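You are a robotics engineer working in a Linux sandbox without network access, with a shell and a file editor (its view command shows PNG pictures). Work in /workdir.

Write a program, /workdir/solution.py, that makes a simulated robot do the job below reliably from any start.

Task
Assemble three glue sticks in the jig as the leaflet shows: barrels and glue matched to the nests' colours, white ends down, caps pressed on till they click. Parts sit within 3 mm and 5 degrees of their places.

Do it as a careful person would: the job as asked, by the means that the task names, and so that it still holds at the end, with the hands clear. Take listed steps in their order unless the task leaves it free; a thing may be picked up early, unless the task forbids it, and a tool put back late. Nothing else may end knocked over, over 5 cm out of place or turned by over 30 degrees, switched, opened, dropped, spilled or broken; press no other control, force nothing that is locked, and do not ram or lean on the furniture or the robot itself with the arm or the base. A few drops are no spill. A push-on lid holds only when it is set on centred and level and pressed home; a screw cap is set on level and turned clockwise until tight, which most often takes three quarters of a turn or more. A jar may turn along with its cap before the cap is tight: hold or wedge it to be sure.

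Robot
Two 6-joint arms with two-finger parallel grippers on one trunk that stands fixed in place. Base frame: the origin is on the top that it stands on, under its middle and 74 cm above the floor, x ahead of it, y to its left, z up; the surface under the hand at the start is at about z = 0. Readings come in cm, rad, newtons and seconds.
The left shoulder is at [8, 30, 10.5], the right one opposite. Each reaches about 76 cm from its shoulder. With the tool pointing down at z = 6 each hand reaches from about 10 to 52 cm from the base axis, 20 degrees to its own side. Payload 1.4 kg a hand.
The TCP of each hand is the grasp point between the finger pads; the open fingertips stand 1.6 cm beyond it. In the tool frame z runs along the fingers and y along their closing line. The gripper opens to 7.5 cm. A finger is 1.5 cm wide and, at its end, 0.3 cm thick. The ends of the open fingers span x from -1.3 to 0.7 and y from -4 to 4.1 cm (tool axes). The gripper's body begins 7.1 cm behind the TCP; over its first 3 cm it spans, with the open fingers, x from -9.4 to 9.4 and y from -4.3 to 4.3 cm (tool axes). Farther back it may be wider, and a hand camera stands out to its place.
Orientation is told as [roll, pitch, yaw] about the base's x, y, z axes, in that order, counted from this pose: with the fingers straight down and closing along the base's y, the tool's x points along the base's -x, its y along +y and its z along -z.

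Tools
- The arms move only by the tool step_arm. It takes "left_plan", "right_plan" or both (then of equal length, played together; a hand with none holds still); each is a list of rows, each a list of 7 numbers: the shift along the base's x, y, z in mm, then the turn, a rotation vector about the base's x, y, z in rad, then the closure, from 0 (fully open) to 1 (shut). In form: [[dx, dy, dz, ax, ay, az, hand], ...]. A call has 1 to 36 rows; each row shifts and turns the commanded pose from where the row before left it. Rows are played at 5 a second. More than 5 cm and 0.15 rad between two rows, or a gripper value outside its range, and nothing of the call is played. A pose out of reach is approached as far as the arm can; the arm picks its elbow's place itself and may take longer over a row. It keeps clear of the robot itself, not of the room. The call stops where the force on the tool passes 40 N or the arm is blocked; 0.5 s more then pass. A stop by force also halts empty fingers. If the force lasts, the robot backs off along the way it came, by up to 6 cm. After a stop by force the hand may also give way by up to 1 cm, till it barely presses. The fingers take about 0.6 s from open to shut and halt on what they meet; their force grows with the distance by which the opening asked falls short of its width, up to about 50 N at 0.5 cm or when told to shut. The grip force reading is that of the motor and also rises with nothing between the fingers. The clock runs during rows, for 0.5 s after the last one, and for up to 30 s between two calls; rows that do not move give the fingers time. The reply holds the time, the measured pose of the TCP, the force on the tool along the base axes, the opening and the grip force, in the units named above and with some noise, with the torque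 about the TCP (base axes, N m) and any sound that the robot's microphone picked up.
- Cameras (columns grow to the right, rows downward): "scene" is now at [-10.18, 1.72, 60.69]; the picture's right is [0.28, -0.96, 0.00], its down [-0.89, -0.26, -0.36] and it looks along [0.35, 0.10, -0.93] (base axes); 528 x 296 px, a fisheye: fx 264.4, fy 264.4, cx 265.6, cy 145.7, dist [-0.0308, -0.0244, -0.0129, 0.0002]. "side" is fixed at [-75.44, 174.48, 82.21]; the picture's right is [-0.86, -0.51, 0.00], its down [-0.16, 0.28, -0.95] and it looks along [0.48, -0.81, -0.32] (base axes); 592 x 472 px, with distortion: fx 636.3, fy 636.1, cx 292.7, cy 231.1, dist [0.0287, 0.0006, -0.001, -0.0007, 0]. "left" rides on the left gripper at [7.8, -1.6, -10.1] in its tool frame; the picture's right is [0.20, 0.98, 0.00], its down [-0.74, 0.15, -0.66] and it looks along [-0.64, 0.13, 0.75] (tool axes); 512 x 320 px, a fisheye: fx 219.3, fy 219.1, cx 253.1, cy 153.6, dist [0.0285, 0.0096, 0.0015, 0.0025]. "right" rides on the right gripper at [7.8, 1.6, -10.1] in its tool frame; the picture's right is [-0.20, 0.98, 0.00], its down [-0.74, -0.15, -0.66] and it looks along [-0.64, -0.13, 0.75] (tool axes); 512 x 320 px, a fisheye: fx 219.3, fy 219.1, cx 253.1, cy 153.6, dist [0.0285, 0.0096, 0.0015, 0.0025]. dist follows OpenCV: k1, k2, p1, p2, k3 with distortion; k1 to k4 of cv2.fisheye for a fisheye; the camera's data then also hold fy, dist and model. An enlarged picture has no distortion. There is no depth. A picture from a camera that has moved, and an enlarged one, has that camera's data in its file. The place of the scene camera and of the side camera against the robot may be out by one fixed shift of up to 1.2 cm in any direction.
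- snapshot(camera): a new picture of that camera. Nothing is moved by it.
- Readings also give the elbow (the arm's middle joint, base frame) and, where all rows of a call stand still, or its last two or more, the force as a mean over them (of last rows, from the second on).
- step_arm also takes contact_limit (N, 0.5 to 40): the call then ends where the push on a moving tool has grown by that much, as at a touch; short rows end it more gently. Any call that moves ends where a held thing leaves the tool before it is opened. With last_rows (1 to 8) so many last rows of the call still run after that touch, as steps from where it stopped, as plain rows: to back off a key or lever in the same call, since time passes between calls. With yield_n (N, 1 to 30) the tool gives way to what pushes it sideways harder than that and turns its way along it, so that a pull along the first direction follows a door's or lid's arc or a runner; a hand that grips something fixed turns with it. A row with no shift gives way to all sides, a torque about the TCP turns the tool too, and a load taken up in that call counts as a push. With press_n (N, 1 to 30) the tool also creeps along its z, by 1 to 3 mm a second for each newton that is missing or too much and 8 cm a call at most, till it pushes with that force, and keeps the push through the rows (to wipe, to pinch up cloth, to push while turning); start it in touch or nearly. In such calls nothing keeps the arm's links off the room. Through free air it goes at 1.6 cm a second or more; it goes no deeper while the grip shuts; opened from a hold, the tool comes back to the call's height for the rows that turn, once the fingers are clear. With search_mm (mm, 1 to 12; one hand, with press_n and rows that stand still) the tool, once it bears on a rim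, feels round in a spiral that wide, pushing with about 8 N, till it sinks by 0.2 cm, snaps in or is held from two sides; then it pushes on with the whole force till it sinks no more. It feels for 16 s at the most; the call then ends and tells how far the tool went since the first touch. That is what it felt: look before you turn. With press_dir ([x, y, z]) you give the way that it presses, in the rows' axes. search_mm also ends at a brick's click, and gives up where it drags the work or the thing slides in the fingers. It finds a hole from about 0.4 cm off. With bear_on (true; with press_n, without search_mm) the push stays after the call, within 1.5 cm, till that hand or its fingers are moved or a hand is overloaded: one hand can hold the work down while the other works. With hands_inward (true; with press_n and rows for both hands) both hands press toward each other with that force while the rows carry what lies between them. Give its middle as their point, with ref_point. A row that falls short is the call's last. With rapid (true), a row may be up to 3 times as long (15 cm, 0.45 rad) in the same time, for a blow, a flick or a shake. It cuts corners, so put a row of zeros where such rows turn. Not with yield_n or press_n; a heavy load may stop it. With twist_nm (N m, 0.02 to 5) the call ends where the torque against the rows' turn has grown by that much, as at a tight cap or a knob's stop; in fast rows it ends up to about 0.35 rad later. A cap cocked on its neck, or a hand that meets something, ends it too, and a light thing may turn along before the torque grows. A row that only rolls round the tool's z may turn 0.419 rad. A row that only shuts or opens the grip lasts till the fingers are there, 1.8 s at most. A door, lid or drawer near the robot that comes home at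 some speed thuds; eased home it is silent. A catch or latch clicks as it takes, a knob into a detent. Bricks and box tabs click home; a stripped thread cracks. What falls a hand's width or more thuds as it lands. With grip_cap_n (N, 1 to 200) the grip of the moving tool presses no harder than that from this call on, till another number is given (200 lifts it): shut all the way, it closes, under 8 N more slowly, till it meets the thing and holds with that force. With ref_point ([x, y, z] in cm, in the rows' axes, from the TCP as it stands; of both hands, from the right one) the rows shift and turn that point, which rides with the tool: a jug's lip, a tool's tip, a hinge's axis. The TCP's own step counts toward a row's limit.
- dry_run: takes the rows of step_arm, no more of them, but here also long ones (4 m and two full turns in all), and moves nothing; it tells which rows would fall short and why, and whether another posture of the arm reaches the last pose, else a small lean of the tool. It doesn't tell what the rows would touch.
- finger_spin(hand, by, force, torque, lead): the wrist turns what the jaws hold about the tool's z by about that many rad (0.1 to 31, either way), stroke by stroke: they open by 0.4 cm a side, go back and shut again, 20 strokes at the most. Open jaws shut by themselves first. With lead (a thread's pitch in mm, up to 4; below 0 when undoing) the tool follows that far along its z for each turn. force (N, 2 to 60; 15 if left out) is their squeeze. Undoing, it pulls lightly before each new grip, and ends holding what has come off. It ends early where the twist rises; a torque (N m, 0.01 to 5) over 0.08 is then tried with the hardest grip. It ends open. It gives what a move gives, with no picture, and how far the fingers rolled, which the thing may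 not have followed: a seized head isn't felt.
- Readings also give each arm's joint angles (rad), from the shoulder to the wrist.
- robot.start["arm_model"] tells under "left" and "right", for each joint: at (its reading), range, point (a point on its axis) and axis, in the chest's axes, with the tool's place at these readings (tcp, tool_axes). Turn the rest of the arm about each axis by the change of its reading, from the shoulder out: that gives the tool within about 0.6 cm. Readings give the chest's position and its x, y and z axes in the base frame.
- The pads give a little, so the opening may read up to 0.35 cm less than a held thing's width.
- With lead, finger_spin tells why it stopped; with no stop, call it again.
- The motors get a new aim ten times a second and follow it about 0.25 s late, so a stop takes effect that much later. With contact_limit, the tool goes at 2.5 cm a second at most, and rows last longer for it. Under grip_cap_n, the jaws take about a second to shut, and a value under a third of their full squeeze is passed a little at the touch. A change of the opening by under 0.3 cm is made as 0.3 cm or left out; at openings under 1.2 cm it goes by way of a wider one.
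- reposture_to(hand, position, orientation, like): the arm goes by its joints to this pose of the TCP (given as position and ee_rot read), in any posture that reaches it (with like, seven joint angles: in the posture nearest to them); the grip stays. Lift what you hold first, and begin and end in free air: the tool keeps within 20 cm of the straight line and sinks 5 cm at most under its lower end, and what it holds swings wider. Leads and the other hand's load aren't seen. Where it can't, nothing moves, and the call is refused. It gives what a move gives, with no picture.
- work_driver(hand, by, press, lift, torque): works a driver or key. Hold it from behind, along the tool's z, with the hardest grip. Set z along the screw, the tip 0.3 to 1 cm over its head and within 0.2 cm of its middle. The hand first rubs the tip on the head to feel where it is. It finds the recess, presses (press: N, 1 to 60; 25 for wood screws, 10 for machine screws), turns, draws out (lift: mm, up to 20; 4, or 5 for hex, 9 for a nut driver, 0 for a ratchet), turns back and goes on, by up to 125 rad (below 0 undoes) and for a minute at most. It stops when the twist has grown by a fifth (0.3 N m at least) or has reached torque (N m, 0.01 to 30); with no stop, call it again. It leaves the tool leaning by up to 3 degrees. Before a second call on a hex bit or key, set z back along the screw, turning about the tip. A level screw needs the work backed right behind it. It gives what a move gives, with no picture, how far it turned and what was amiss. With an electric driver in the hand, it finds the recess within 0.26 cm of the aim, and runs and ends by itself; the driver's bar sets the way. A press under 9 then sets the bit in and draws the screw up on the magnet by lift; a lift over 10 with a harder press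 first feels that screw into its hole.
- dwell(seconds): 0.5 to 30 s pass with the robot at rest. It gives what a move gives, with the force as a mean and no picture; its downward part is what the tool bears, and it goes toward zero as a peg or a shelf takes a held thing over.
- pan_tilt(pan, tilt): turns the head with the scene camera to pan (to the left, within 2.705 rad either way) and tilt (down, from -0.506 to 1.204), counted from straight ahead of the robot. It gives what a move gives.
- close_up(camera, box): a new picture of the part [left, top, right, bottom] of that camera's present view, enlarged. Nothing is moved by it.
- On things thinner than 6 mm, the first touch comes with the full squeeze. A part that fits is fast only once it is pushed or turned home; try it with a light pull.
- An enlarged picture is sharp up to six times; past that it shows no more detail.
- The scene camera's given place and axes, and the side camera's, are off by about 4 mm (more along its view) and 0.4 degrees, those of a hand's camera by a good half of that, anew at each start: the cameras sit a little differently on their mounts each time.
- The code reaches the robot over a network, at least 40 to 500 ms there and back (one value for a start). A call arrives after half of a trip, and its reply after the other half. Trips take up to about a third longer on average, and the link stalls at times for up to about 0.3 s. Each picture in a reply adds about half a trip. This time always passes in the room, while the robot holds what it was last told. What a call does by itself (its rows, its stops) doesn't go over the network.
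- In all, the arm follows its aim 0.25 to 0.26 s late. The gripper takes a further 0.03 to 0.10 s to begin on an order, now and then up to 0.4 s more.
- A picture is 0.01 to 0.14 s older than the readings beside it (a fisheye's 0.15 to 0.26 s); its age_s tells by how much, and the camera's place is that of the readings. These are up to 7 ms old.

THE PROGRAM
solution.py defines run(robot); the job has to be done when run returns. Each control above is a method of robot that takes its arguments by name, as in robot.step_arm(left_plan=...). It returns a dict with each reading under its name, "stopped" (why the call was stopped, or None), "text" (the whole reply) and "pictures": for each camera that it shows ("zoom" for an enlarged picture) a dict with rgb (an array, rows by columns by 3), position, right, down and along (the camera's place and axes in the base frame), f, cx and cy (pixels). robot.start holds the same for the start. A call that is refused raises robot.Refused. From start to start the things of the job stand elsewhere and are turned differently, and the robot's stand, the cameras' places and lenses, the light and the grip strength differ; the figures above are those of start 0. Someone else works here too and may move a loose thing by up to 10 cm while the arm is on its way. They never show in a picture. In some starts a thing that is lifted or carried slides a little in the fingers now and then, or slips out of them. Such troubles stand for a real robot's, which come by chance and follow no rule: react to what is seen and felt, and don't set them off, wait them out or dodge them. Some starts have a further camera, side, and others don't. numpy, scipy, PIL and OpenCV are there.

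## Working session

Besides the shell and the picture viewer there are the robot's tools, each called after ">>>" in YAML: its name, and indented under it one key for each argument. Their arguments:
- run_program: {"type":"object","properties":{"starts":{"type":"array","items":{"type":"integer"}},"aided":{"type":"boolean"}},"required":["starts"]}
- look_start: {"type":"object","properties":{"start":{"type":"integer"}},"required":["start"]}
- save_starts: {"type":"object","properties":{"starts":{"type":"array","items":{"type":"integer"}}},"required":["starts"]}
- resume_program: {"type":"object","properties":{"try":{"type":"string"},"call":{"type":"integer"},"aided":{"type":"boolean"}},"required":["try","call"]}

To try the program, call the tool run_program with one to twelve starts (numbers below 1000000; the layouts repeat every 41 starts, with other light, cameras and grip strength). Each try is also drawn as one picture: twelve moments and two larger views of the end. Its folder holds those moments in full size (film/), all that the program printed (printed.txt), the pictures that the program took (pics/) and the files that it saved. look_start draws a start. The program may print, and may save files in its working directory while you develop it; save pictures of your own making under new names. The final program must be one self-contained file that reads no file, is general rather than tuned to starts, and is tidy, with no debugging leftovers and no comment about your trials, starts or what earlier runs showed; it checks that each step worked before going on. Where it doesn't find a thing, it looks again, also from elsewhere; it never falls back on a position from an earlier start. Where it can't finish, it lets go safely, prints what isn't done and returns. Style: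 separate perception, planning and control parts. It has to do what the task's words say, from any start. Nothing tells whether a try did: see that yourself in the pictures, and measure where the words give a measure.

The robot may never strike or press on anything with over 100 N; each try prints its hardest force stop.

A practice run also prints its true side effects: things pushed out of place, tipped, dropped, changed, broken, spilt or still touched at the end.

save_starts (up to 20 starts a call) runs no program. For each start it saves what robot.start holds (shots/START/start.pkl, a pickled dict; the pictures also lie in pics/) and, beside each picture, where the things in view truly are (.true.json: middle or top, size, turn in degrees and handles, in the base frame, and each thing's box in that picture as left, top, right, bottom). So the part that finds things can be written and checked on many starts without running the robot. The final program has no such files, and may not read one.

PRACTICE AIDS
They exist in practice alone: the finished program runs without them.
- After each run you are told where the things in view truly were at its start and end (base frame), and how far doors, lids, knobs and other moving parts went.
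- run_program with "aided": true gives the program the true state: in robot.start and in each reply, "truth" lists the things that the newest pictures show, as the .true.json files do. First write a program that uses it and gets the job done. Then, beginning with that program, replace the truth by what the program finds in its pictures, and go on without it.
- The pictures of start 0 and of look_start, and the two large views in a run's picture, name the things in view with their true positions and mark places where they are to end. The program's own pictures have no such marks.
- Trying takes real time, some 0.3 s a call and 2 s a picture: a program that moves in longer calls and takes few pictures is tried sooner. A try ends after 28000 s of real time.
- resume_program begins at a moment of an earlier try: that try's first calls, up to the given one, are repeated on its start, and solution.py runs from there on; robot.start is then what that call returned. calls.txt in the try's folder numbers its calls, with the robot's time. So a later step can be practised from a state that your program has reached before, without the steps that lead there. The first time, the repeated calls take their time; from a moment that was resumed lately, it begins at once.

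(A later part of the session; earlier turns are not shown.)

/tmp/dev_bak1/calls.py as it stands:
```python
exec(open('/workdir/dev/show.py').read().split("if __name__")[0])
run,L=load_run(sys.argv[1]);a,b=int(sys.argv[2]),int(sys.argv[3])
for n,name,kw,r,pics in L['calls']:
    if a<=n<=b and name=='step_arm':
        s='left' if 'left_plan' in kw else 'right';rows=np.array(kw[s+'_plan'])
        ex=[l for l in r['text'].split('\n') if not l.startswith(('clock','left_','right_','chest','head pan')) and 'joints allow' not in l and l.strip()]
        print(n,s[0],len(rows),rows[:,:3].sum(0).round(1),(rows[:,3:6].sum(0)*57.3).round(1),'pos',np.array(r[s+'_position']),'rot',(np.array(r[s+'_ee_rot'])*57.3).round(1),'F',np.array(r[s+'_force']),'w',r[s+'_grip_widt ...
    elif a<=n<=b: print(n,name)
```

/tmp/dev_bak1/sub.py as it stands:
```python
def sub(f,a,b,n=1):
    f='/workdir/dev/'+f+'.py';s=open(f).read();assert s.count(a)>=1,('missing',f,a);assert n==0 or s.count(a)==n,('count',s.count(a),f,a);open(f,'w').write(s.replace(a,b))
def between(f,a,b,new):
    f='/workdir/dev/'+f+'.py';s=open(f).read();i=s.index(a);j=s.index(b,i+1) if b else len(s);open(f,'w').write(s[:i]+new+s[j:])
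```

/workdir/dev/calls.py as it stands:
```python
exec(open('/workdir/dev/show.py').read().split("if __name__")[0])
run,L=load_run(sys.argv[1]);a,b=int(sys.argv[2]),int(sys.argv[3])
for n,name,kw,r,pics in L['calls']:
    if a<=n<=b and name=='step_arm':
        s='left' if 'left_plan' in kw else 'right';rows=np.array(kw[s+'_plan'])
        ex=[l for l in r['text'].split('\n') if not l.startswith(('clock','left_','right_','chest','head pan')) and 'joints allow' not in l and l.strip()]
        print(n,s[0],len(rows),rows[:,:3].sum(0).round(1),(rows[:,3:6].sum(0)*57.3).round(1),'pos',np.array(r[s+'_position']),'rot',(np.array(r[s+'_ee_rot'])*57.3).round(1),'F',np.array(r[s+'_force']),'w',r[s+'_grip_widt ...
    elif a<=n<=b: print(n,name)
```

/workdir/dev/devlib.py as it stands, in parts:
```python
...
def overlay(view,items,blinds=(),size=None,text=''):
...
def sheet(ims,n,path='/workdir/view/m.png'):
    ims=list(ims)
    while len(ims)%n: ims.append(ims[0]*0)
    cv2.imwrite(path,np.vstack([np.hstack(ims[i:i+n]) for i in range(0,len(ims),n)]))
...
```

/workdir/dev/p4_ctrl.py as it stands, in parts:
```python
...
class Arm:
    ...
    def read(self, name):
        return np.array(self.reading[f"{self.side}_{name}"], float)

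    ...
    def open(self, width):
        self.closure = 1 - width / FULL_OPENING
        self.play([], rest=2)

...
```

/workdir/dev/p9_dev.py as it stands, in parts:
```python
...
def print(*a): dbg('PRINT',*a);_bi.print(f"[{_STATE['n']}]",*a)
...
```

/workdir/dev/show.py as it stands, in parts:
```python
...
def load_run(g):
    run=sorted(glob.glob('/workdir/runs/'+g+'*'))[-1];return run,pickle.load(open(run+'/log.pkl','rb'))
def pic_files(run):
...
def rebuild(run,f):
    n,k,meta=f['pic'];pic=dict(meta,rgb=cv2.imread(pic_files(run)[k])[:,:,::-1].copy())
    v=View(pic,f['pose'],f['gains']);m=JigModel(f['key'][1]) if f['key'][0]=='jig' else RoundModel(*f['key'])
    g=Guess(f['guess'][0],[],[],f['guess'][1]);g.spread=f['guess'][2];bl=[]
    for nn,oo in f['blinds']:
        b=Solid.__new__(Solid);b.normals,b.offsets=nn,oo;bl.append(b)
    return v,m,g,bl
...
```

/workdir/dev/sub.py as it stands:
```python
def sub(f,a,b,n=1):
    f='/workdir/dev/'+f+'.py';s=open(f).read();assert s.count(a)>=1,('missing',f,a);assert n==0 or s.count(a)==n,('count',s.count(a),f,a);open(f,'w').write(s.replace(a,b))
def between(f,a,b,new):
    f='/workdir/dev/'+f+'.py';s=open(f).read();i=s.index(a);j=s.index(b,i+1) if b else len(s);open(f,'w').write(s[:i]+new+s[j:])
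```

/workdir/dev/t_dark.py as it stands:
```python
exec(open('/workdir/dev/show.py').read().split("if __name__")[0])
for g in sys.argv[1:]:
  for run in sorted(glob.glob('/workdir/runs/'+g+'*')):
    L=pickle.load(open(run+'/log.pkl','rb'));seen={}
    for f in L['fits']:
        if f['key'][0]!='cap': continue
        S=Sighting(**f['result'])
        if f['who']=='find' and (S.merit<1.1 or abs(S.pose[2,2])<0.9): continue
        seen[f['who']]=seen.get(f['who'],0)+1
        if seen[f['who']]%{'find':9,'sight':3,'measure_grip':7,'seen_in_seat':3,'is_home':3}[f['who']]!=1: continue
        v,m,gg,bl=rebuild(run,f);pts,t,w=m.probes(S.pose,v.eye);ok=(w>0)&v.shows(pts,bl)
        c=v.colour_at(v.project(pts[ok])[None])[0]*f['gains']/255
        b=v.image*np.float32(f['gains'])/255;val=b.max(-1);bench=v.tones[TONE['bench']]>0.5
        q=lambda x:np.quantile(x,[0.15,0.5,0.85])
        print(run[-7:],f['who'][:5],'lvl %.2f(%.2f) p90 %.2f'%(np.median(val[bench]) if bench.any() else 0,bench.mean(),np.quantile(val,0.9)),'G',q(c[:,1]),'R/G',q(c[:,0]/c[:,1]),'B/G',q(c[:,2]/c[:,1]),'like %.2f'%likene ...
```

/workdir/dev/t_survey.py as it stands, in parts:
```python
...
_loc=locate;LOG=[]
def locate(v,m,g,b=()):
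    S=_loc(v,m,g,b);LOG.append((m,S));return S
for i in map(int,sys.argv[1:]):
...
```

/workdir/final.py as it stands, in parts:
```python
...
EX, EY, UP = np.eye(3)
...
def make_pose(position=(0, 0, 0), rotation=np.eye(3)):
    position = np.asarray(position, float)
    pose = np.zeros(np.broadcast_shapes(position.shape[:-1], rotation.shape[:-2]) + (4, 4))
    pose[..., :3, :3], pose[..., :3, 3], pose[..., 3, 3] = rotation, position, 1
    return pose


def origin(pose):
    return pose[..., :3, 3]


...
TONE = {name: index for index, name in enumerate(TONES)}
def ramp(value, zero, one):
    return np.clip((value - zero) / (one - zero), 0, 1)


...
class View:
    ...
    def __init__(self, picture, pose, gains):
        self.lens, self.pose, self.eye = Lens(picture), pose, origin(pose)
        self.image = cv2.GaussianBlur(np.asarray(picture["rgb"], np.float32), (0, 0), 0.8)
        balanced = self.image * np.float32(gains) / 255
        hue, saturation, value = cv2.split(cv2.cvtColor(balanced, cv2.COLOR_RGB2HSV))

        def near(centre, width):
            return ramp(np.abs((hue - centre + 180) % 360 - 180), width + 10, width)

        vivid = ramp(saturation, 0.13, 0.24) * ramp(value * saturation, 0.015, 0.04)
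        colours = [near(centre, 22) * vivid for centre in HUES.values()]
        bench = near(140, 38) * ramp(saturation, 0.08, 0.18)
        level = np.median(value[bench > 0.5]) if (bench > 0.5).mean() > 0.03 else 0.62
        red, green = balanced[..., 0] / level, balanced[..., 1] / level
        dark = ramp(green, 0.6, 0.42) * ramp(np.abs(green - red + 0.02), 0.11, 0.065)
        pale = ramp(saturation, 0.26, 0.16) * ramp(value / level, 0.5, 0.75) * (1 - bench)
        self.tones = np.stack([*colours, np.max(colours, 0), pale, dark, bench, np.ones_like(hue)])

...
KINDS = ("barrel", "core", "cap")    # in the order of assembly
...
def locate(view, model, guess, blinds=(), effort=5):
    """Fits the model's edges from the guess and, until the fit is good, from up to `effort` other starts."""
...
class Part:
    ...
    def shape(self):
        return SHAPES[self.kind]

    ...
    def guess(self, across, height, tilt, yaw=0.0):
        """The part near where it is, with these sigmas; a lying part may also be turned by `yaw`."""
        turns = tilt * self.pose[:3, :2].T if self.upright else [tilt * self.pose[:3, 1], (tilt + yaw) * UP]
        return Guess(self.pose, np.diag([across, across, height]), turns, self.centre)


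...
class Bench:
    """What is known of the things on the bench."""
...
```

```bash
cd /workdir; ls runs; grep -v settle runs/014_start1/out.txt | grep -v "ok measure_grip\|ok find \|survey" | cut -c1-190 | head -120
```

```text
002_start1
005_start0
006_start0
007_start0
007_start13
007_start17
008_start17
009_start17
010_start17
011_start17
012_start0
012_start1
012_start12
012_start19
012_start2
012_start29
012_start3
012_start33
012_start34
012_start39
012_start4
012_start5
013_start0
013_start17
014_start1
014_start2
[   5    12]   ok find_jig jig  like 1.00 sup 0.92 n 551 d [-0.38 -0.04  0.59] 0.4deg
[   5    12] find_jig (True, array([ 28.46, -20.58,   0.  ]), np.float64(0.0032), ('yellow', 'purple', 'blue'), array([0.98, 0.99, 1.03], dtype=float32), array([ 0.  ,  0.  , -0.59]))
[  27    81]   ok calibrate jig  like 0.95 sup 0.95 n 538 d [-1.53 -1.77  1.17] 3.6deg
[  29    85]   ok calibrate jig  like 1.00 sup 0.94 n 536 d [ 0.18 -0.07  0.05] 0.6deg
[  31    87]   ok calibrate jig  like 1.00 sup 0.95 n 549 d [-0.23 -0.21 -0.07] 0.3deg
[  31    87] calibrate (array([-0.2 ,  0.82, -0.12,  2.76,  0.81,  0.83]), array([0.99, 0.99, 1.03], dtype=float32))
[  34    97]   ok calibrate jig  like 0.93 sup 0.93 n 534 d [0.56 3.25 1.77] 5.9deg
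[  36   102]   ok calibrate jig  like 0.97 sup 0.91 n 492 d [ 0.07 -0.33 -0.25] 1.2deg
[  38   106]   ok calibrate jig  like 0.93 sup 0.97 n 537 d [-0.16  0.17  0.19] 0.6deg
[  38   106] calibrate (array([-0.6 , -0.1 ,  1.7 ,  3.74,  0.39,  1.41]), array([0.95, 1.  , 1.06], dtype=float32))
[  40   111] choose_transfer blue barrel [29.37  8.38  2.4 ] left cost 2.7 stage None
[  43   118]   ok sight barrel blue like 0.93 sup 0.88 n 201 d [-0.65  0.41 -0.01] 0.7deg centre [28.72  8.75  2.36] tilt 90.9 true [28.9, 9.0, 2.6] 91
[  45   120]   ok sight barrel blue like 0.93 sup 0.89 n 202 d [-0.01 -0.03  0.01] 0.0deg centre [28.71  8.72  2.36] tilt 90.9 true [28.9, 9.0, 2.6] 91
[  50   130] take left blue barrel cost 2.7 w 3.15 gamma 70 in_tool [ 4.7  -0.02  2.57]
[  52   136]   ok find_mouth jig  like 0.00 sup 0.93 n 102 d [-0.06  0.06  0.25] 0.2deg
[  55   139]   ok find_mouth jig  like -0.06 sup 0.85 n 154 d [-0.01 -0.05 -0.08] 0.5deg
[  59   143]   ok find_mouth jig  like 0.32 sup 0.87 n 179 d [ 0.09 -0.01 -0.05] 0.5deg
[  63   148]   ok find_mouth jig  like 0.39 sup 0.88 n 187 d [ 0.12  0.   -0.04] 0.5deg
[  68   155] line_up off [-0.    0.03  0.47] tilt 0.3 shift [0.21 0.07 0.23] in_tool [ 4.7  -0.01  2.55]
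[  73   161] lower short 1.36 off [ 0.18 -0.18  1.36] F [ 0.8 -4.6  0. ]
[  76   168] rock foot [ 28.66 -27.88   2.83]
[  76   168] lower short 0.09 off [-0.02  0.12  0.09] F [-0.2 -0.2  0.2]
[  79   171]   ok seen_in_seat barrel blue like 0.84 sup 0.96 n 130 d [-0.11  0.03  0.05] 0.2deg centre [ 28.57 -27.96   6.69] tilt 0.2 true [28.0, -27.5, 6.4] 0
[  82   178]   ok seen_in_seat barrel blue like 0.85 sup 0.85 n 181 d [0.02 0.02 0.01] 0.2deg centre [ 28.49 -28.04   6.41] tilt 0.2 true [28.0, -27.5, 6.4] 0
[  82   178] record barrel blue seen [-0.12  0.04  0.05] felt True
[  83   178] choose_transfer purple barrel [29.45 14.92  2.26] left cost 2.4 stage None
[  86   187]   ok sight barrel purple like 0.79 sup 0.77 n 154 d [-0.88  0.44  0.08] 0.7deg centre [28.57 15.31  2.31] tilt 90.7 true [28.9, 15.5, 2.6] 91
[  88   189]   ok sight barrel purple like 0.81 sup 0.78 n 177 d [-0.05 -0.02  0.12] 0.4deg centre [28.52 15.28  2.39] tilt 91.1 true [28.9, 15.5, 2.6] 91
[  93   199] take left purple barrel cost 2.4 w 3.15 gamma 65 in_tool [ 4.58 -0.05  2.88]
[  95   205]   ok find_mouth jig  like 0.21 sup 0.95 n 185 d [-0.03  0.01  0.2 ] 0.4deg
[  98   209]   ok find_mouth jig  like 0.62 sup 0.94 n 280 d [-0.   -0.05  0.01] 0.5deg
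[ 107   219]   ok find_mouth jig  like 0.75 sup 0.85 n 279 d [ 0.07  0.03 -0.01] 0.5deg
[ 114   228]   ok find_mouth jig  like 0.76 sup 0.82 n 275 d [ 0.09  0.   -0.01] 0.5deg
[ 114   228] line_up off [-0.04 -0.01  0.42] tilt 0.9 shift [0.07 0.05 0.18] in_tool [ 4.59 -0.01  2.85]
[ 118   234] lower short -0.01 off [ 0.01  0.07 -0.01] F [-1.2  4.8  0.7]
[ 121   237]   ok seen_in_seat barrel purple like 0.81 sup 0.90 n 123 d [0.01 0.06 0.05] 0.1deg centre [ 28.52 -20.47   6.63] tilt 0.1 true [28.0, -20.0, 6.4] 0
[ 124   244]   ok seen_in_seat barrel purple like 0.85 sup 0.75 n 159 d [0.01 0.02 0.  ] 0.2deg centre [ 28.47 -20.54   6.4 ] tilt 0.2 true [28.0, -20.0, 6.4] 0
[ 124   244] record barrel purple seen [-0.    0.06  0.05] felt True
[ 125   244] choose_transfer yellow barrel [29.07  1.82  2.27] left cost 3.1 stage None
[ 128   253]   ok sight barrel yellow like 0.78 sup 0.66 n 151 d [-0.29  0.43  0.07] 0.7deg centre [28.78  2.2   2.31] tilt 90.8 true [28.9, 2.5, 2.6] 91
[ 130   255]   ok sight barrel yellow like 0.79 sup 0.66 n 150 d [ 0.   -0.01  0.05] 0.1deg centre [28.78  2.2   2.36] tilt 90.7 true [28.9, 2.5, 2.6] 91
[ 135   264] take left yellow barrel cost 3.1 w 3.15 gamma 70 in_tool [ 4.74 -0.01  2.43]
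[ 137   269]   ok find_mouth jig  like 0.61 sup 0.94 n 266 d [-0.07  0.    0.27] 0.5deg
[ 145   278]   ok find_mouth jig  like 0.82 sup 0.91 n 300 d [0.21 0.08 0.  ] 0.6deg
[ 152   286]   ok find_mouth jig  like 0.87 sup 0.86 n 251 d [ 0.02 -0.01  0.01] 0.5deg
[ 152   286] line_up off [0.01 0.01 0.5 ] tilt 0.5 shift [-0.05  0.09  0.23] in_tool [ 4.77 -0.03  2.44]
[ 156   292] lower short -0.03 off [ 0.06 -0.03 -0.03] F [-0.6 -1.   0.5]
[ 159   296]   ok seen_in_seat barrel yellow like 0.63 sup 0.91 n 124 d [-0.05  0.04 -0.  ] 0.1deg centre [ 28.32 -12.95   6.63] tilt 0.1 true [28.0, -12.5, 6.4] 0
[ 162   301]   ok seen_in_seat barrel yellow like 0.71 sup 0.72 n 155 d [-0.04  0.03  0.06] 0.2deg centre [ 28.38 -13.03   6.46] tilt 0.2 true [28.0, -12.5, 6.4] 0
[ 162   301] record barrel yellow seen [-0.06  0.04 -0.  ] felt True
[ 163   301] choose_transfer blue core [ 14.59 -41.89   4.75] right cost 0.6 stage None
[ 166   310]   ok sight core blue like 1.00 sup 0.98 n 170 d [-1.3  -0.5   0.21] 0.8deg centre [ 13.34 -42.37   4.96] tilt 0.9 true [14.0, -41.3, 4.8] 0
[ 168   312]   ok sight core blue like 1.00 sup 0.97 n 168 d [ 0.03  0.02 -0.01] 0.0deg centre [ 13.37 -42.34   4.95] tilt 1.0 true [14.0, -41.3, 4.8] 0
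[ 173   322] take right blue core cost 0.6 w 2.32 gamma 25 in_tool [ 3.08 -0.07  6.69]
[ 175   327]   ok find_mouth barrel blue like 0.81 sup 0.79 n 142 d [-0.13 -0.46  0.17] 0.4deg centre [ 28.35 -28.5    6.57] tilt 0.4 true [28.0, -27.5, 6.4] 0
[ 182   335]   ok find_mouth barrel blue like 0.77 sup 0.77 n 136 d [-0.   -0.13 -0.01] 0.5deg centre [ 28.35 -28.54   6.56] tilt 0.5 true [28.0, -27.5, 6.4] 0
[ 188   342]   ok find_mouth barrel blue like 0.76 sup 0.80 n 136 d [-0.02 -0.12 -0.03] 0.5deg centre [ 28.32 -28.58   6.53] tilt 0.5 true [28.0, -27.5, 6.4] 0
[ 188   342] line_up off [0.06 0.02 0.58] tilt 0.6 shift [-0.16 -0.46  0.13] in_tool [3.17 0.01 6.71]
[ 195   352] lower short -0.08 off [ 0.   -0.01 -0.08] F [0.5 0.1 1. ]
[ 198   355]   ok seen_in_seat core blue like 0.17 sup 0.85 n 47 d [ 0.13 -0.03  0.02] 0.3deg centre [ 28.46 -28.55   7.94] tilt 0.3 true [28.1, -27.5, 7.8] 0
[ 201   359]   ok seen_in_seat core blue like 0.53 sup 0.98 n 51 d [0.05 0.06 0.01] 0.2deg centre [ 28.54 -28.02   7.81] tilt 0.2 true [28.1, -27.5, 7.8] 0
[ 201   359] record core blue seen [ 0.14 -0.02  0.02] felt True
[ 202   359] choose_transfer purple core [ 10.04 -53.16   4.66] right cost 0.1 stage None
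[ 205   368]   ok sight core purple like 0.61 sup 0.68 n 119 d [-1.66 -0.51  0.64] 1.6deg centre [  8.47 -53.6    5.29] tilt 1.8 true [9.4, -52.3, 4.8] 0
[ 207   370]   ok sight core purple like 0.78 sup 0.77 n 134 d [-0.02 -0.01 -0.01] 0.1deg centre [  8.46 -53.6    5.29] tilt 1.9 true [9.4, -52.3, 4.8] 0
[ 212   380] take right purple core cost 0.1 w 2.32 gamma 30 in_tool [3.73 0.04 6.16]
[ 214   386]   ok find_mouth barrel purple like 0.65 sup 0.78 n 143 d [ 0.17 -0.25  0.16] 0.4deg centre [ 28.6  -20.79   6.56] tilt 0.4 true [28.0, -20.0, 6.4] 0
[ 221   394]   ok find_mouth barrel purple like 0.65 sup 0.78 n 139 d [ 0.1  -0.08  0.05] 0.5deg centre [ 28.65 -20.81   6.61] tilt 0.5 true [28.0, -20.0, 6.4] 0
[ 226   400]   ok find_mouth barrel purple like 0.68 sup 0.79 n 134 d [-0.03 -0.07 -0.03] 0.5deg centre [ 28.59 -20.81   6.57] tilt 0.5 true [28.0, -20.0, 6.4] 0
[ 235   410]   ok find_mouth barrel purple like 0.68 sup 0.79 n 132 d [ 0.05 -0.12  0.01] 0.4deg centre [ 28.61 -20.85   6.58] tilt 0.4 true [28.0, -20.0, 6.4] 0
[ 235   410] line_up off [-0.03  0.    0.49] tilt 0.2 shift [ 0.14 -0.24  0.18] in_tool [3.76 0.16 6.08]
[ 242   420] lower short 0.08 off [ 0.04 -0.13  0.08] F [0.7 0.2 1.2]
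[ 245   424]   ok seen_in_seat core purple like 0.28 sup 0.94 n 49 d [ 0.06  0.02 -0.05] 0.1deg centre [ 28.66 -20.79   7.93] tilt 0.1 true [28.0, -20.0, 7.8] 0
[ 248   428]   ok seen_in_seat core purple like 0.54 sup 0.92 n 46 d [ 0.    0.02 -0.06] 0.3deg centre [ 28.47 -20.57   7.74] tilt 0.3 true [28.0, -20.0, 7.8] 0
[ 248   428] record core purple seen [ 0.06  0.02 -0.05] felt True
[ 249   428] choose_transfer yellow core [ 12.33 -47.56   4.65] right cost 0.1 stage None
[ 252   437]   ok sight core yellow like 0.93 sup 0.96 n 167 d [-1.57 -0.32  0.46] 1.0deg centre [ 10.83 -47.85   5.11] tilt 1.2 true [11.7, -46.8, 4.8] 0
[ 255   440]   ok sight core yellow like 0.92 sup 0.98 n 170 d [ 0.11  0.05 -0.03] 0.1deg centre [ 10.94 -47.8    5.08] tilt 1.3 true [11.7, -46.8, 4.8] 0
[ 260   449] take right yellow core cost 0.1 w 2.32 gamma 30 in_tool [ 3.61 -0.03  6.27]
[ 262   456]   ok find_mouth barrel yellow like 0.74 sup 0.81 n 146 d [0.27 0.09 0.3 ] 0.1deg centre [ 28.69 -12.99   6.7 ] tilt 0.1 true [28.0, -12.5, 6.4] 0
[ 270   465]   ok find_mouth barrel yellow like 0.74 sup 0.82 n 146 d [ 0.12 -0.16  0.01] 0.2deg centre [ 28.78 -13.13   6.71] tilt 0.2 true [28.0, -12.5, 6.4] 0
[ 274   470]   ok find_mouth barrel yellow like 0.72 sup 0.82 n 138 d [-0.03  0.07 -0.04] 0.3deg centre [ 28.71 -13.05   6.67] tilt 0.3 true [28.0, -12.5, 6.4] 0
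[ 282   480]   ok find_mouth barrel yellow like 0.73 sup 0.81 n 138 d [ 0.06 -0.09 -0.  ] 0.2deg centre [ 28.74 -13.12   6.66] tilt 0.2 true [28.0, -12.5, 6.4] 0
[ 282   480] line_up off [-0.    0.06  0.52] tilt 0.1 shift [ 0.29 -0.03  0.26] in_tool [3.69 0.13 6.31]
[ 289   490] lower short 0.14 off [0.05 0.04 0.14] F [ 0.5 -0.6  0. ]
[ 292   493]   ok seen_in_seat core yellow like 0.27 sup 0.85 n 46 d [ 0.12 -0.02 -0.  ] 0.3deg centre [ 28.82 -13.14   8.06] tilt 0.3 true [28.0, -12.5, 7.8] 0
[ 295   497]   ok seen_in_seat core yellow like 0.37 sup 0.90 n 45 d [ 0.    0.   -0.03] 0.1deg centre [ 28.44 -13.09   7.77] tilt 0.1 true [28.0, -12.5, 7.8] 0
[ 295   497] record core yellow seen [ 0.1  -0.03 -0.  ] felt True
[ 296   497] choose_transfer cap [ 42.34 -50.17   1.71] right cost 0.8 stage None
[ 299   507]   ok sight cap None like 0.61 sup 0.68 n 67 d [-1.48 -1.02  0.15] 0.9deg centre [ 40.88 -51.17   1.86] tilt 0.7 true [41.7, -49.5, 1.9] 0
[ 301   509]   ok sight cap None like 0.69 sup 0.67 n 66 d [-0.07  0.02  0.03] 0.1deg centre [ 40.81 -51.15   1.88] tilt 0.8 true [41.7, -49.5, 1.9] 0
[ 307   519] take right cap cost 0.8 w 3.46 gamma 20 in_tool [ 0.9  -0.1   1.75]
[ 309   523]   ok find_mouth filled barrel blue like 0.81 sup 0.58 n 118 d [-0.05 -0.35 -0.02] 0.4deg centre [ 28.39 -28.43   6.68] tilt 0.4 true [28.0, -27.5, 6.4] 0
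[ 314   529]   ok find_mouth filled barrel blue like 0.76 sup 0.77 n 139 d [-0.11 -0.07  0.  ] 0.3deg centre [ 28.25 -28.47   6.68] tilt 0.3 true [28.0, -27.5, 6.4] 0
[ 317   533]   ok find_mouth filled barrel blue like 0.66 sup 0.83 n 106 d [-0.05 -0.07  0.  ] 0.5deg centre [ 28.18 -28.47   6.68] tilt 0.5 true [28.0, -27.5, 6.4] 0
[ 319   536]   ok find_mouth filled barrel blue like 0.67 sup 0.79 n 82 d [-0.04 -0.06  0.02] 0.4deg centre [ 28.13 -28.45   6.71] tilt 0.4 true [28.0, -27.5, 6.4] 0
[ 319   536] line_up off [ 0.01 -0.02  0.42] tilt 0.4 shift [-0.34 -0.34  0.01] in_tool [ 0.94 -0.03  1.86]
[ 323   542] lower short -0.01 off [-0.05  0.09 -0.01] F [ 0.4 -1.8  4.2]
[ 332   553]    >> step_arm heard: snap
[ 334   556] press True foot [ 28.23 -28.04   9.65] Fmax 22.6 F [-0.5  0.4 -0.1]
[ 337   559]   ok seen_in_seat cap None like 0.75 sup 0.69 n 58 d [ 0.1  -0.04 -0.14] 0.6deg centre [ 28.26 -28.46  11.37] tilt 0.6 true [28.0, -27.5, 11.5] 0
[ 340   564]   ok seen_in_seat cap None like 0.73 sup 0.80 n 75 d [ 0.06 -0.01 -0.13] 0.4deg centre [ 28.54 -28.09  11.37] tilt 0.4 true [28.0, -27.5, 11.5] 0
[ 340   564] record cap blue seen [ 0.12 -0.04 -0.14] felt True
[ 341   564] choose_transfer cap [ 44.88 -44.71   1.73] right cost 0.7 stage None
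[ 344   573]   NO sight cap None like 0.25 sup 0.48 n 47 d [-1.22 -1.06  0.04] 0.5deg centre [ 43.67 -45.77   1.77] tilt 0.3 true [44.3, -44.0, 1.9] 0
[ 344   573] take raised the cap is not where it was
[ 344   573] PRINT Setback: the cap is not where it was
[ 348   580] choose_transfer cap [ 44.91 -44.71   1.71] right cost 0.8 stage None
[ 351   589]   NO sight cap None like 0.24 sup 0.54 n 53 d [-1.2  -1.06  0.04] 0.5deg centre [ 43.72 -45.75   1.75] tilt 0.4 true [44.3, -44.0, 1.9] 0
[ 351   589] take raised the cap is not where it was
[ 351   589] PRINT Setback: the cap is not where it was
[ 354   594] choose_transfer cap [ 44.91 -44.71   1.71] right cost 0.8 stage None
[ 357   603]   NO sight cap None like 0.22 sup 0.52 n 51 d [-1.23 -1.01  0.08] 0.6deg centre [ 43.68 -45.71   1.79] tilt 0.4 true [44.3, -44.0, 1.9] 0
[ 357   603] take raised the cap is not where it was
[ 357   603] PRINT Setback: the cap is not where it was
[ 361   609] choose_transfer cap [ 44.91 -44.71   1.71] right cost 0.7 stage None
[ 364   618]   NO sight cap None like 0.27 sup 0.53 n 52 d [-1.26 -1.07  0.06] 0.4deg centre [ 43.66 -45.77   1.77] tilt 0.3 true [44.3, -44.0, 1.9] 0
[ 364   618] take raised the cap is not where it was
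[ 364   618] PRINT Setback: the cap is not where it was
[ 368   624] choose_transfer cap [ 44.91 -44.7    1.71] right cost 0.7 stage None
```

```bash
cd /workdir; cat > dev/t_dark2.py <<'EOF'
exec(open('/workdir/dev/show.py').read().split("if __name__")[0])
ims=[]
for run,ns in (('014_start1',(344,299,307,341)),('014_start2',None),('013_start17',None)):
    run,L=load_run(run);done=0
    for f in L['fits']:
        if f['key'][0]!='cap': continue
        if ns and f['pic'][0] not in ns: continue
        if not ns and (f['who']!='sight' or done): continue
        if ns: ns=[n for n in ns if n!=f['pic'][0]] or [-1]
        done=1
        v,m,g,bl=rebuild(run,f);S=locate(v,m,g,bl)
        ims.append(overlay(v,[(m,S.pose,(0,0,255))],bl,260,f"{f['pic'][0]} l{S.likeness:.2f} s{S.support:.2f}"))
        d=(v.tones[TONE['dark']]*255).astype('u1');s=260/max(d.shape);d=cv2.resize(d,None,fx=s,fy=s);o=np.zeros((260,260,3),'u1');o[:d.shape[0],:d.shape[1]]=d[:260,:260,None];ims.append(o)
sheet(ims,4)
EOF
python3 dev/t_dark2.py
```

```text
(no output)
```

View /workdir/view/m.png

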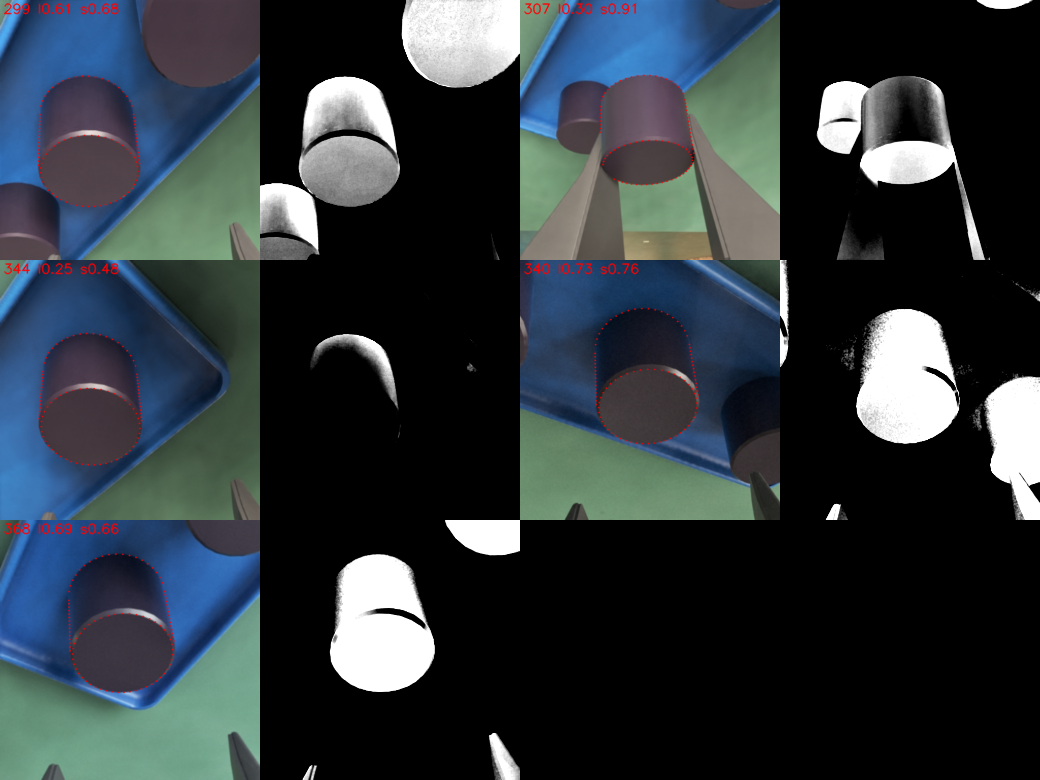

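```bash
cd /workdir; cat > /tmp/e.py <<'EOF'
exec(open('/workdir/dev/sub.py').read())
sub('p2_see','''        red, green = balanced[..., 0] / level, balanced[..., 1] / level
        dark = ramp(green, 0.6, 0.42) * ramp(np.abs(green - red + 0.02), 0.11, 0.065)
''','''        red, green, _ = cv2.split(balanced / np.float32(max(level, 0.6)))
        dark = ramp(green, 0.72, 0.52) * ramp(np.abs(green - red + 0.04), 0.13, 0.085)
''')
sub('t_survey','''def locate(v,m,g,b=()):
    S=_loc(v,m,g,b)''','''def locate(v,m,g,b=(),e=5):
    S=_loc(v,m,g,b,e)''')
EOF
python3 /tmp/e.py; python3 dev/t_dark2.py; python3 dev/t_dark.py 013 014 2>&1 | awk '{print $1,$2,$NF}' | tr '\n' ';'; (python3 dev/t_survey.py 0 1 2 3 4 5 > /tmp/s1.txt 2>&1 &  python3 dev/t_survey.py 12 19 29 33 34 39 > /tmp/s2.txt 2>&1; wait); cat /tmp/s1.txt /tmp/s2.txt
```

```text
_start0 find 0.83;_start0 sight 0.76;_start0 measu 0.91;_start0 is_ho 0.85;_start0 sight 0.90;_start0 measu 1.00;start17 find 0.83;start17 find 0.78;start17 sight 0.70;start17 measu 0.93;start17 is_ho 0.76;start17 sight 0.74;start17 measu 0.98;start17 measu 0.92;_start1 find 0.92;_start1 sight 0.82;_start1 measu 0.80;_start1 seen_ 0.80;_start1 sight 0.93;_start1 sight 0.94;_start1 find 0.92;_start1 sight 0.94;_start1 sight 0.96;_start1 sight 0.85;_start1 measu 0.95;_start1 seen_ 0.82;_start2 find 0.92;_start2 sight 0.77;_start2 measu 0.90;_start2 seen_ 0.91;_start2 sight 0.81;_start2 measu 0.73;_start2 seen_ 0.76;0 leaflet 0.91 18s zooms 3 fits 43 missing [] wrong 8.8L:0.98 8.8U:0.94 8.8L:1.09 2.9L:1.20 2.9L:1.16 2.9L:1.18 2.9L:1.20 2.9L:1.20
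     ybaL d0.1 m1.32 r0.73 | pbaL d0.3 m1.21 r0.69 | bbaL d0.2 m1.27 r0.82 | ycoU d0.2 m1.33 r0.95 | pcoU d0.2 m1.40 r0.87 | bcoU d0.1 m1.41 r0.88 | ccaU d0.2 m1.17 r0.61 | ccaU d0.3 m1.21 r0.57 | ccaU d0.2 m1.22 r0.52
1 leaflet 0.92 20s zooms 6 fits 64 missing [('core', 'yellow'), ('core', 'purple')] wrong 8.8U:0.94 8.8U:0.91 8.8L:1.24 8.8L:0.80 2.9L:1.23 2.9L:1.18 2.9L:1.23 2.9L:1.18 2.9L:1.18 8.8U:0.94 8.8U:0.91
     ybaL d0.2 m1.14 r0.61 | pbaL d0.3 m1.29 r0.72 | bbaL d0.2 m1.31 r0.85 | bcoU d0.1 m1.35 r0.73 | ccaU d0.3 m1.25 r0.59 | ccaU d0.3 m1.22 r0.73 | ccaU d0.3 m1.20 r0.54
2 leaflet 0.91 12s zooms 3 fits 40 missing [] wrong 8.8L:0.93 2.9L:1.23 2.9L:1.17 2.9L:1.17
     ybaL d0.2 m1.20 r0.84 | pbaL d0.1 m1.23 r0.74 | bbaL d0.0 m1.29 r0.84 | ycoU d0.1 m1.30 r0.66 | pcoU d0.2 m1.40 r0.84 | bcoU d0.2 m1.38 r0.84 | ccaU d0.2 m1.29 r0.62 | ccaU d0.3 m1.24 r0.60 | ccaU d0.3 m1.19 r0.58
3 leaflet 0.89 14s zooms 4 fits 56 missing [] wrong 8.8L:0.91 8.8U:0.86 2.9L:0.99 2.9L:1.04 2.9L:0.99 2.9L:0.99
     ybaL d0.2 m1.24 r0.73 | bbaL d0.3 m1.26 r0.86 | ycoU d0.1 m1.39 r0.79 | pcoU d0.1 m1.33 r0.79 | bcoU d0.1 m1.28 r0.91 | ccaU d0.2 m1.28 r0.59 | ccaU d0.1 m1.17 r0.47 | ccaU d0.2 m1.15 r0.47 | pbaL d0.5 m1.03 r0.72
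4 leaflet 0.90 19s zooms 5 fits 67 missing [] wrong 8.8U:0.86 8.8U:0.88 8.8L:1.02 8.8L:0.91 2.9L:1.19 8.8L:0.96 8.8L:1.10
     ybaL d0.0 m1.34 r0.60 | pbaL d0.1 m1.32 r0.73 | bbaL d0.0 m1.32 r0.78 | bcoU d0.2 m1.39 r0.84 | ccaU d0.2 m1.26 r0.64 | ccaU d0.3 m1.30 r0.54 | ccaU d0.2 m1.34 r0.73 | ycoU d0.1 m1.27 r0.71 | pcoU d0.3 m1.35 r0.67
5 leaflet 0.90 13s zooms 3 fits 44 missing [] wrong 8.8L:0.96 8.8L:0.98 2.9L:1.16 2.9L:1.04 2.9L:1.04 2.9L:1.13 2.9L:1.04
     ybaL d0.3 m1.35 r0.71 | pbaL d0.6 m1.17 r0.68 | bbaL d0.4 m1.22 r0.81 | ycoU d0.2 m1.33 r0.89 | pcoU d0.3 m1.42 r0.87 | bcoU d0.2 m1.40 r0.90 | ccaU d0.2 m1.23 r0.68 | ccaU d0.3 m1.18 r0.61 | ccaU d0.3 m1.15 r0.63
12 leaflet 0.90 13s zooms 3 fits 36 missing [] wrong 8.8U:0.72 2.9L:1.10 2.9L:1.16 2.9L:1.10 2.9L:1.16 2.9L:1.16
     ybaL d0.2 m1.33 r0.65 | pbaL d0.4 m1.13 r0.73 | bbaL d0.3 m1.22 r0.88 | ycoU d0.1 m1.27 r0.84 | pcoU d0.1 m1.35 r0.79 | bcoU d0.1 m1.34 r0.82 | ccaU d0.2 m1.16 r0.56 | ccaU d0.2 m1.22 r0.56 | ccaU d0.3 m1.15 r0.57
19 leaflet 0.88 19s zooms 4 fits 55 missing [] wrong 2.9L:1.02 2.9L:0.95 2.9L:1.02 2.9L:1.02
     ybaL d0.2 m1.30 r0.68 | bbaL d0.3 m1.21 r0.82 | ycoU d0.1 m1.35 r0.89 | pcoU d0.2 m1.31 r0.80 | bcoU d0.2 m1.38 r0.87 | ccaU d0.2 m1.25 r0.63 | ccaU d0.3 m1.19 r0.51 | ccaU d0.3 m1.15 r0.50 | pbaL d0.5 m1.10 r0.72
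29 leaflet 0.91 18s zooms 5 fits 62 missing [('core', 'yellow'), ('core', 'purple')] wrong 8.8U:0.95 8.8L:1.12 2.9L:1.23 2.9L:1.23 8.8U:0.95
     ybaL d0.1 m1.37 r0.73 | pbaL d0.2 m1.35 r0.75 | bbaL d0.2 m1.32 r0.81 | bcoU d0.1 m1.35 r0.80 | ccaU d0.5 m1.26 r0.57 | ccaU d0.3 m1.25 r0.62 | ccaU d0.3 m1.21 r0.50
33 leaflet 0.90 13s zooms 3 fits 49 missing [] wrong 2.9L:1.06 2.9L:1.02 2.9L:1.06 2.9L:1.02 2.9L:1.06
     ybaL d0.2 m1.35 r0.67 | bbaL d0.3 m1.24 r0.88 | ycoU d0.1 m1.35 r0.90 | pcoU d0.2 m1.35 r0.85 | bcoU d0.1 m1.37 r0.84 | ccaU d0.1 m1.26 r0.64 | ccaU d0.2 m1.23 r0.65 | ccaU d0.3 m1.18 r0.64 | pbaL d0.5 m1.08 r0.71
34 leaflet 0.87 16s zooms 5 fits 60 missing [] wrong 8.8U:0.81 8.8L:1.16 2.9L:1.20 8.8L:1.20 8.8L:0.85 8.8L:1.24 8.8L:0.78
     ybaL d0.2 m1.36 r0.67 | pbaL d0.2 m1.31 r0.72 | bbaL d0.3 m1.36 r0.74 | bcoU d0.3 m1.39 r0.81 | ccaU d0.3 m1.30 r0.54 | ccaU d0.2 m1.29 r0.62 | ccaU d0.3 m1.26 r0.48 | ycoU d0.2 m1.32 r0.48 | pcoU d0.3 m1.26 r0.62
39 leaflet 0.93 16s zooms 5 fits 62 missing [] wrong 10.4L:0.91 8.8U:0.83 8.8L:1.07 8.8L:0.96 2.9L:1.22 2.9L:1.18 2.9L:1.18 2.9L:1.14 2.9L:1.14 2.9L:1.20 8.8L:0.98 8.8L:1.09
     ybaL d0.2 m1.39 r0.68 | pbaL d0.3 m1.35 r0.75 | bbaL d0.2 m1.35 r0.79 | bcoU d0.3 m1.42 r0.84 | ccaU d0.4 m1.29 r0.66 | ccaU d0.3 m1.24 r0.67 | ccaU d0.4 m1.18 r0.51 | ycoU d0.4 m1.31 r0.75 | pcoU d0.4 m1.34 r0.71
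```

View /workdir/view/m.png

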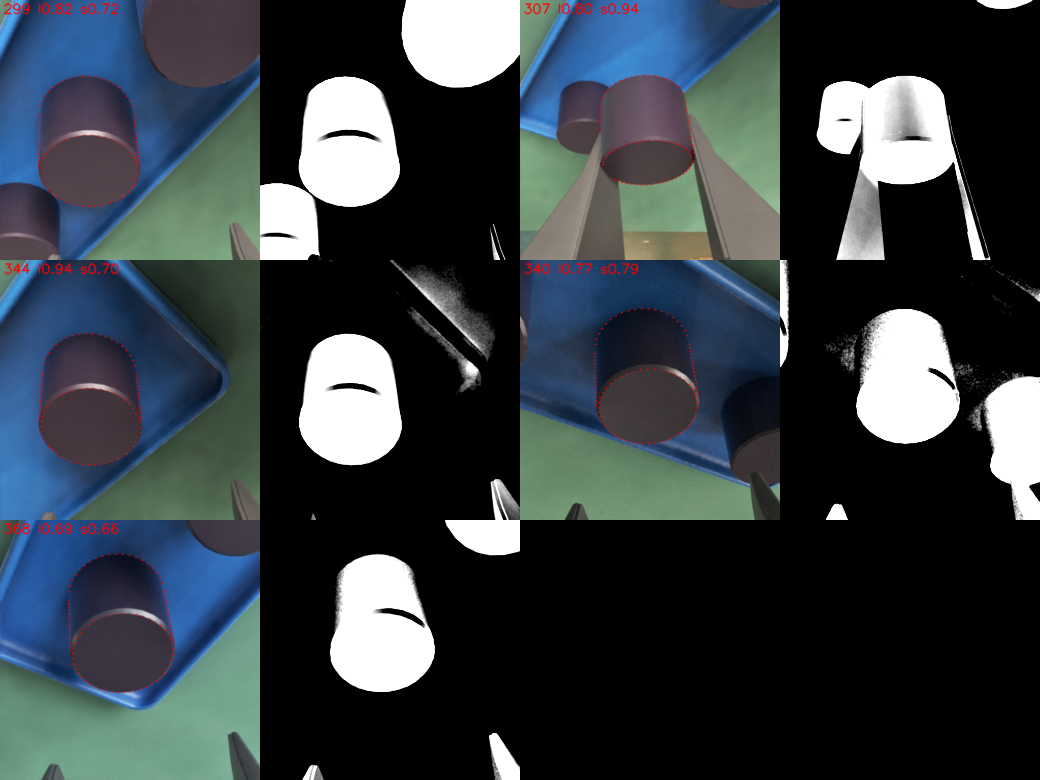

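```bash
cd /workdir; grep -v "ok find \|survey" runs/014_start2/out.txt | awk '{n=$2+0; if (substr($1,2)!="") n=substr($1,2)+0; if ((n>=36&&n<=66)||(n>=128&&n<=175)) print}' | grep -v measure_grip | cut -c1-150; python3 dev/calls.py 014_start2 36 50
```

```text
[  38    96]     settle 1 calls, off mm [1.03 0.54 0.05] 0.4deg
[  43   100] lower short 0.85 off [-0.03 -0.04  0.85] F [-0.6  1.7 -1.5]
[  45   103] set_down [19.33 19.73  1.65] [-0.71 -0.71  0.  ]
[  47   108] choose_transfer blue barrel [15.66 16.05  1.65] left cost 1.2 stage None
[  50   116]   ok sight barrel blue like 0.99 sup 0.95 n 191 d [ 0.19  0.18 -0.17] 0.3deg centre [15.84 16.23  1.45] tilt 90.3 true [16.4, 14.8, 1.6] 
[  51   118]     settle 1 calls, off mm [-0.85  0.04  0.23] 0.5deg
[  52   118]   ok sight barrel blue like 1.00 sup 0.94 n 188 d [-0.01  0.01  0.01] 0.2deg centre [15.84 16.23  1.45] tilt 90.4 true [16.4, 14.8, 1.6] 
[  54   121]     settle 1 calls, off mm [-0.36 -0.04  1.09] 0.5deg
[  57   125] take left blue barrel cost 1.2 w 3.14 gamma 65 in_tool [ 4.35 -0.05  2.76]
[  59   132]   ok find_mouth jig  like 0.08 sup 0.94 n 134 d [-0.01 -0.03 -0.09] 0.3deg
[  61   135]     settle 2 calls, off mm [-0.19  0.08 -0.67] 0.2deg
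[  62   135]   ok find_mouth jig  like 0.14 sup 0.92 n 189 d [-0.12 -0.16  0.08] 0.2deg
[ 130   237] take left yellow barrel cost 1.3 w 3.14 gamma 100 in_tool [ 5.24 -0.04 -0.32]
[ 133   244]     settle 1 calls, off mm [-0.02 -0.11 -0.91] 0.1deg
[ 138   249] lower short 0.82 off [-0.01  0.01  0.82] F [ 1.8 -0.5 -1.7]
[ 140   252] set_down [19.33 19.73  1.65] [-0.71 -0.71  0.  ]
[ 142   257] choose_transfer yellow barrel [15.66 16.05  1.65] left cost 1.6 stage None
[ 145   265]   ok sight barrel yellow like 1.00 sup 0.94 n 189 d [ 0.45  0.06 -0.19] 0.2deg centre [16.1  16.12  1.47] tilt 89.8 true [16.7, 14.7, 1.7
[ 147   267]     settle 2 calls, off mm [-1.14  1.22 -0.84] 0.9deg
[ 148   267]   ok sight barrel yellow like 1.00 sup 0.94 n 189 d [ 0.01  0.06 -0.01] 0.3deg centre [16.12 16.16  1.47] tilt 89.8 true [16.7, 14.7, 1.7
[ 150   270]     settle 1 calls, off mm [ 1.03  0.18 -0.04] 0.2deg
[ 153   274] take left yellow barrel cost 1.6 w 3.19 gamma 65 in_tool [ 4.28 -0.03  2.64]
[ 155   279]   ok find_mouth jig  like 0.64 sup 0.89 n 264 d [ 0.04  0.04 -0.23] 0.5deg
[ 163   287]     settle 8 calls, off mm [-0.48  0.13 -0.02] 0.5deg
[ 164   287]   ok find_mouth jig  like 0.83 sup 0.87 n 303 d [-0.08 -0.04 -0.07] 0.5deg
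[ 172   295]     settle 8 calls, off mm [ 0.2   1.22 -0.53] 0.5deg
[ 173   295]   ok find_mouth jig  like 0.93 sup 0.80 n 279 d [ 0.12  0.05 -0.11] 0.4deg
36 l 22 [-121.6  -96.1   -0.9] [  15.4    4.7 -133.2] pos [17.15 14.89  7.69] rot [  -0.1   -8.  -135.7] F [ 0.  -0.4  0.1] w 3.14 
37 close_up
38 l 4 [ -2.4  -1.1 -45.4] [-0.1 -0.1  0. ] pos [17.01 14.83  3.16] rot [   0.1   -8.  -135.9] F [-0.1 -0.3  0.8] w 3.14 
39 l 1 [-1.  -0.5 -4.2] [-0.3  0.3  0. ] pos [16.85 14.79  2.73] rot [   0.1   -8.5 -135.9] F [-0.2 -0.3  0.3] w 3.14 
40 l 1 [ 0.6 -0.2 -4.6] [ 0.1 -0.1  0. ] pos [16.87 14.75  2.3 ] rot [   0.2   -8.5 -135.9] F [-0.3 -0.1  0.3] w 3.14 
41 l 1 [ 0.4  0.2 -4.6] [ 0.1 -0.1  0. ] pos [16.9  14.75  1.94] rot [   0.2   -8.3 -136. ] F [0.1 0.8 1.2] w 3.14 
42 l 2 [ 0.1  0.1 -7.9] [-0.1  0.   0.1] pos [16.93 14.69  1.87] rot [   0.3   -8.5 -135.8] F [-0.2  0.  10.5] w 3.14 
43 l 1 [ 0.8 -0.4  9.7] [-0.2 -0.2  0.1] pos [16.88 14.73  1.91] rot [   0.2   -8.4 -135.9] F [-0.6  1.7 -1.5] w 3.14 
44 l 2 [0. 0. 0.] [0. 0. 0.] pos [16.88 14.72  1.89] rot [   0.2   -8.4 -135.9] F [-0.9  0.1  0.4] w 5.04 
45 l 3 [-0.1  0.3 39.9] [ 0.1  0.1 -0. ] pos [16.97 14.77  5.65] rot [   0.    -8.4 -135.7] F [-0.3  0.9 -1.4] w 5.04 
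46 l 23 [161.5 152.2 472.5] [-99.5 -66.8  93. ] pos [33.27 29.86 52.91] rot [ 179.2  -76.6 -179.2] F [-0.4 -0.6 -2.4] w 5.04 
47 snapshot
48 l 2 [0. 0. 0.] [0. 0. 0.] pos [33.18 29.85 52.96] rot [ 179.1  -76.5 -179.2] F [ 0.3 -0.9  0.1] w 5.04 
49 l 26 [-161.2 -152.3 -454.6] [112.3  64.8 -99.7] pos [17.05 14.55  7.66] rot [   1.2   25.9 -136. ] F [ 0.1 -0.2  0.4] w 5.04 
50 close_up
```

```bash
cd /workdir; cat > dev/t_neg.py <<'EOF'
exec(open('/workdir/dev/show.py').read().split("if __name__")[0])
for g in sys.argv[1:]:
  for run in sorted(glob.glob('/workdir/runs/'+g+'*')):
    L=pickle.load(open(run+'/log.pkl','rb'))
    for f in L['fits']:
        if f['who']!='seen_in_seat': continue
        kind,colour=f['key'];v,m,gg,bl=rebuild(run,f);head=v.eye[2]>50;S=locate(v,m,gg,bl)
        row=f'{run[-7:]} {"head" if head else "hand"} {kind:6s} {str(colour):6s} POS l{S.likeness:.2f} s{S.support:.2f} n{S.count}'
        if kind!='cap':
            nk=KINDS[KINDS.index(kind)+1];foot=origin(gg.pose)+(Bench.SEATS[nk]-Bench.SEATS[kind])*UP
            p=Part(nk,colour if nk!='cap' else None,make_pose(foot));own=Part(kind,colour,gg.pose)
            S=locate(v,p.model,p.guess(0.15,0.4,0.015),bl+[own.solid])
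            row+=f'   NEG {nk} {S.sure} l{S.likeness:.2f} s{S.support:.2f} n{S.count} d {origin(S.pose)-foot}'
        print(row)
EOF
python3 dev/t_neg.py 014
```

```text
_start1 hand barrel blue   POS l0.84 s0.96 n130   NEG core False l0.00 s0.00 n0 d [0. 0. 0.]
_start1 head barrel blue   POS l0.85 s0.85 n181   NEG core False l0.47 s0.44 n22 d [-0.01  0.01 -0.1 ]
_start1 hand barrel purple POS l0.81 s0.90 n123   NEG core False l0.00 s0.00 n0 d [0. 0. 0.]
_start1 head barrel purple POS l0.85 s0.75 n159   NEG core False l0.41 s0.46 n23 d [ 0.04  0.11 -0.08]
_start1 hand barrel yellow POS l0.63 s0.91 n124   NEG core False l0.00 s0.08 n2 d [0.04 0.07 0.51]
_start1 head barrel yellow POS l0.71 s0.72 n155   NEG core False l0.54 s0.50 n25 d [-0.01  0.05 -0.04]
_start1 hand core   blue   POS l0.17 s0.85 n47   NEG cap False l0.02 s0.20 n17 d [0.06 0.07 0.46]
_start1 head core   blue   POS l0.53 s0.98 n51   NEG cap False l0.00 s0.09 n8 d [-0.01 -0.02  0.01]
_start1 hand core   purple POS l0.28 s0.94 n49   NEG cap False l0.35 s0.18 n14 d [-0.1   0.04 -0.07]
_start1 head core   purple POS l0.54 s0.92 n46   NEG cap False l0.08 s0.18 n16 d [-0.04  0.1  -0.54]
_start1 hand core   yellow POS l0.27 s0.85 n46   NEG cap False l0.06 s0.13 n10 d [-0.02  0.06  0.3 ]
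_start1 head core   yellow POS l0.37 s0.90 n45   NEG cap False l0.07 s0.18 n16 d [-0.06  0.08 -0.51]
_start1 hand cap    None   POS l0.80 s0.71 n60
_start1 head cap    None   POS l0.82 s0.93 n82
_start1 hand cap    None   POS l0.77 s0.81 n58
_start1 head cap    None   POS l0.75 s0.89 n76
_start2 hand barrel blue   POS l0.83 s0.98 n129   NEG core False l0.00 s0.00 n0 d [0. 0. 0.]
_start2 head barrel blue   POS l0.89 s0.80 n171   NEG core False l0.54 s0.38 n19 d [-0.01 -0.   -0.06]
_start2 hand barrel purple POS l0.80 s0.92 n121   NEG core False l0.00 s0.00 n0 d [0. 0. 0.]
_start2 head barrel purple POS l0.83 s0.80 n172   NEG core False l0.47 s0.40 n21 d [-0.01 -0.   -0.02]
_start2 hand barrel yellow POS l0.64 s0.93 n121   NEG core False l0.00 s0.11 n3 d [-0.05 -0.01  0.66]
_start2 head barrel yellow POS l0.85 s0.79 n169   NEG core False l0.47 s0.48 n24 d [-0.01  0.05 -0.03]
_start2 hand core   blue   POS l0.50 s0.96 n50   NEG cap False l0.00 s0.08 n8 d [-0.04 -0.04 -0.01]
_start2 head core   blue   POS l0.48 s0.98 n49   NEG cap False l-0.00 s0.20 n18 d [-0.07  0.09 -0.52]
_start2 hand core   purple POS l0.54 s0.96 n50   NEG cap False l0.16 s0.20 n20 d [-0.07 -0.05 -0.18]
_start2 head core   purple POS l0.47 s0.88 n45   NEG cap False l0.17 s0.29 n29 d [-0.08  0.06 -0.55]
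_start2 hand core   yellow POS l0.54 s0.89 n48   NEG cap False l0.02 s0.29 n24 d [-0.11  0.12 -0.26]
_start2 head core   yellow POS l0.44 s0.94 n47   NEG cap False l0.03 s0.29 n26 d [-0.09  0.04 -0.49]
_start2 hand cap    None   POS l0.91 s0.95 n93
_start2 head cap    None   POS l0.92 s0.80 n78
_start2 hand cap    None   POS l0.58 s0.88 n86
_start2 head cap    None   POS l0.76 s0.84 n71
_start2 hand cap    None   POS l0.75 s0.91 n72
_start2 head cap    None   POS l0.77 s0.86 n81
```

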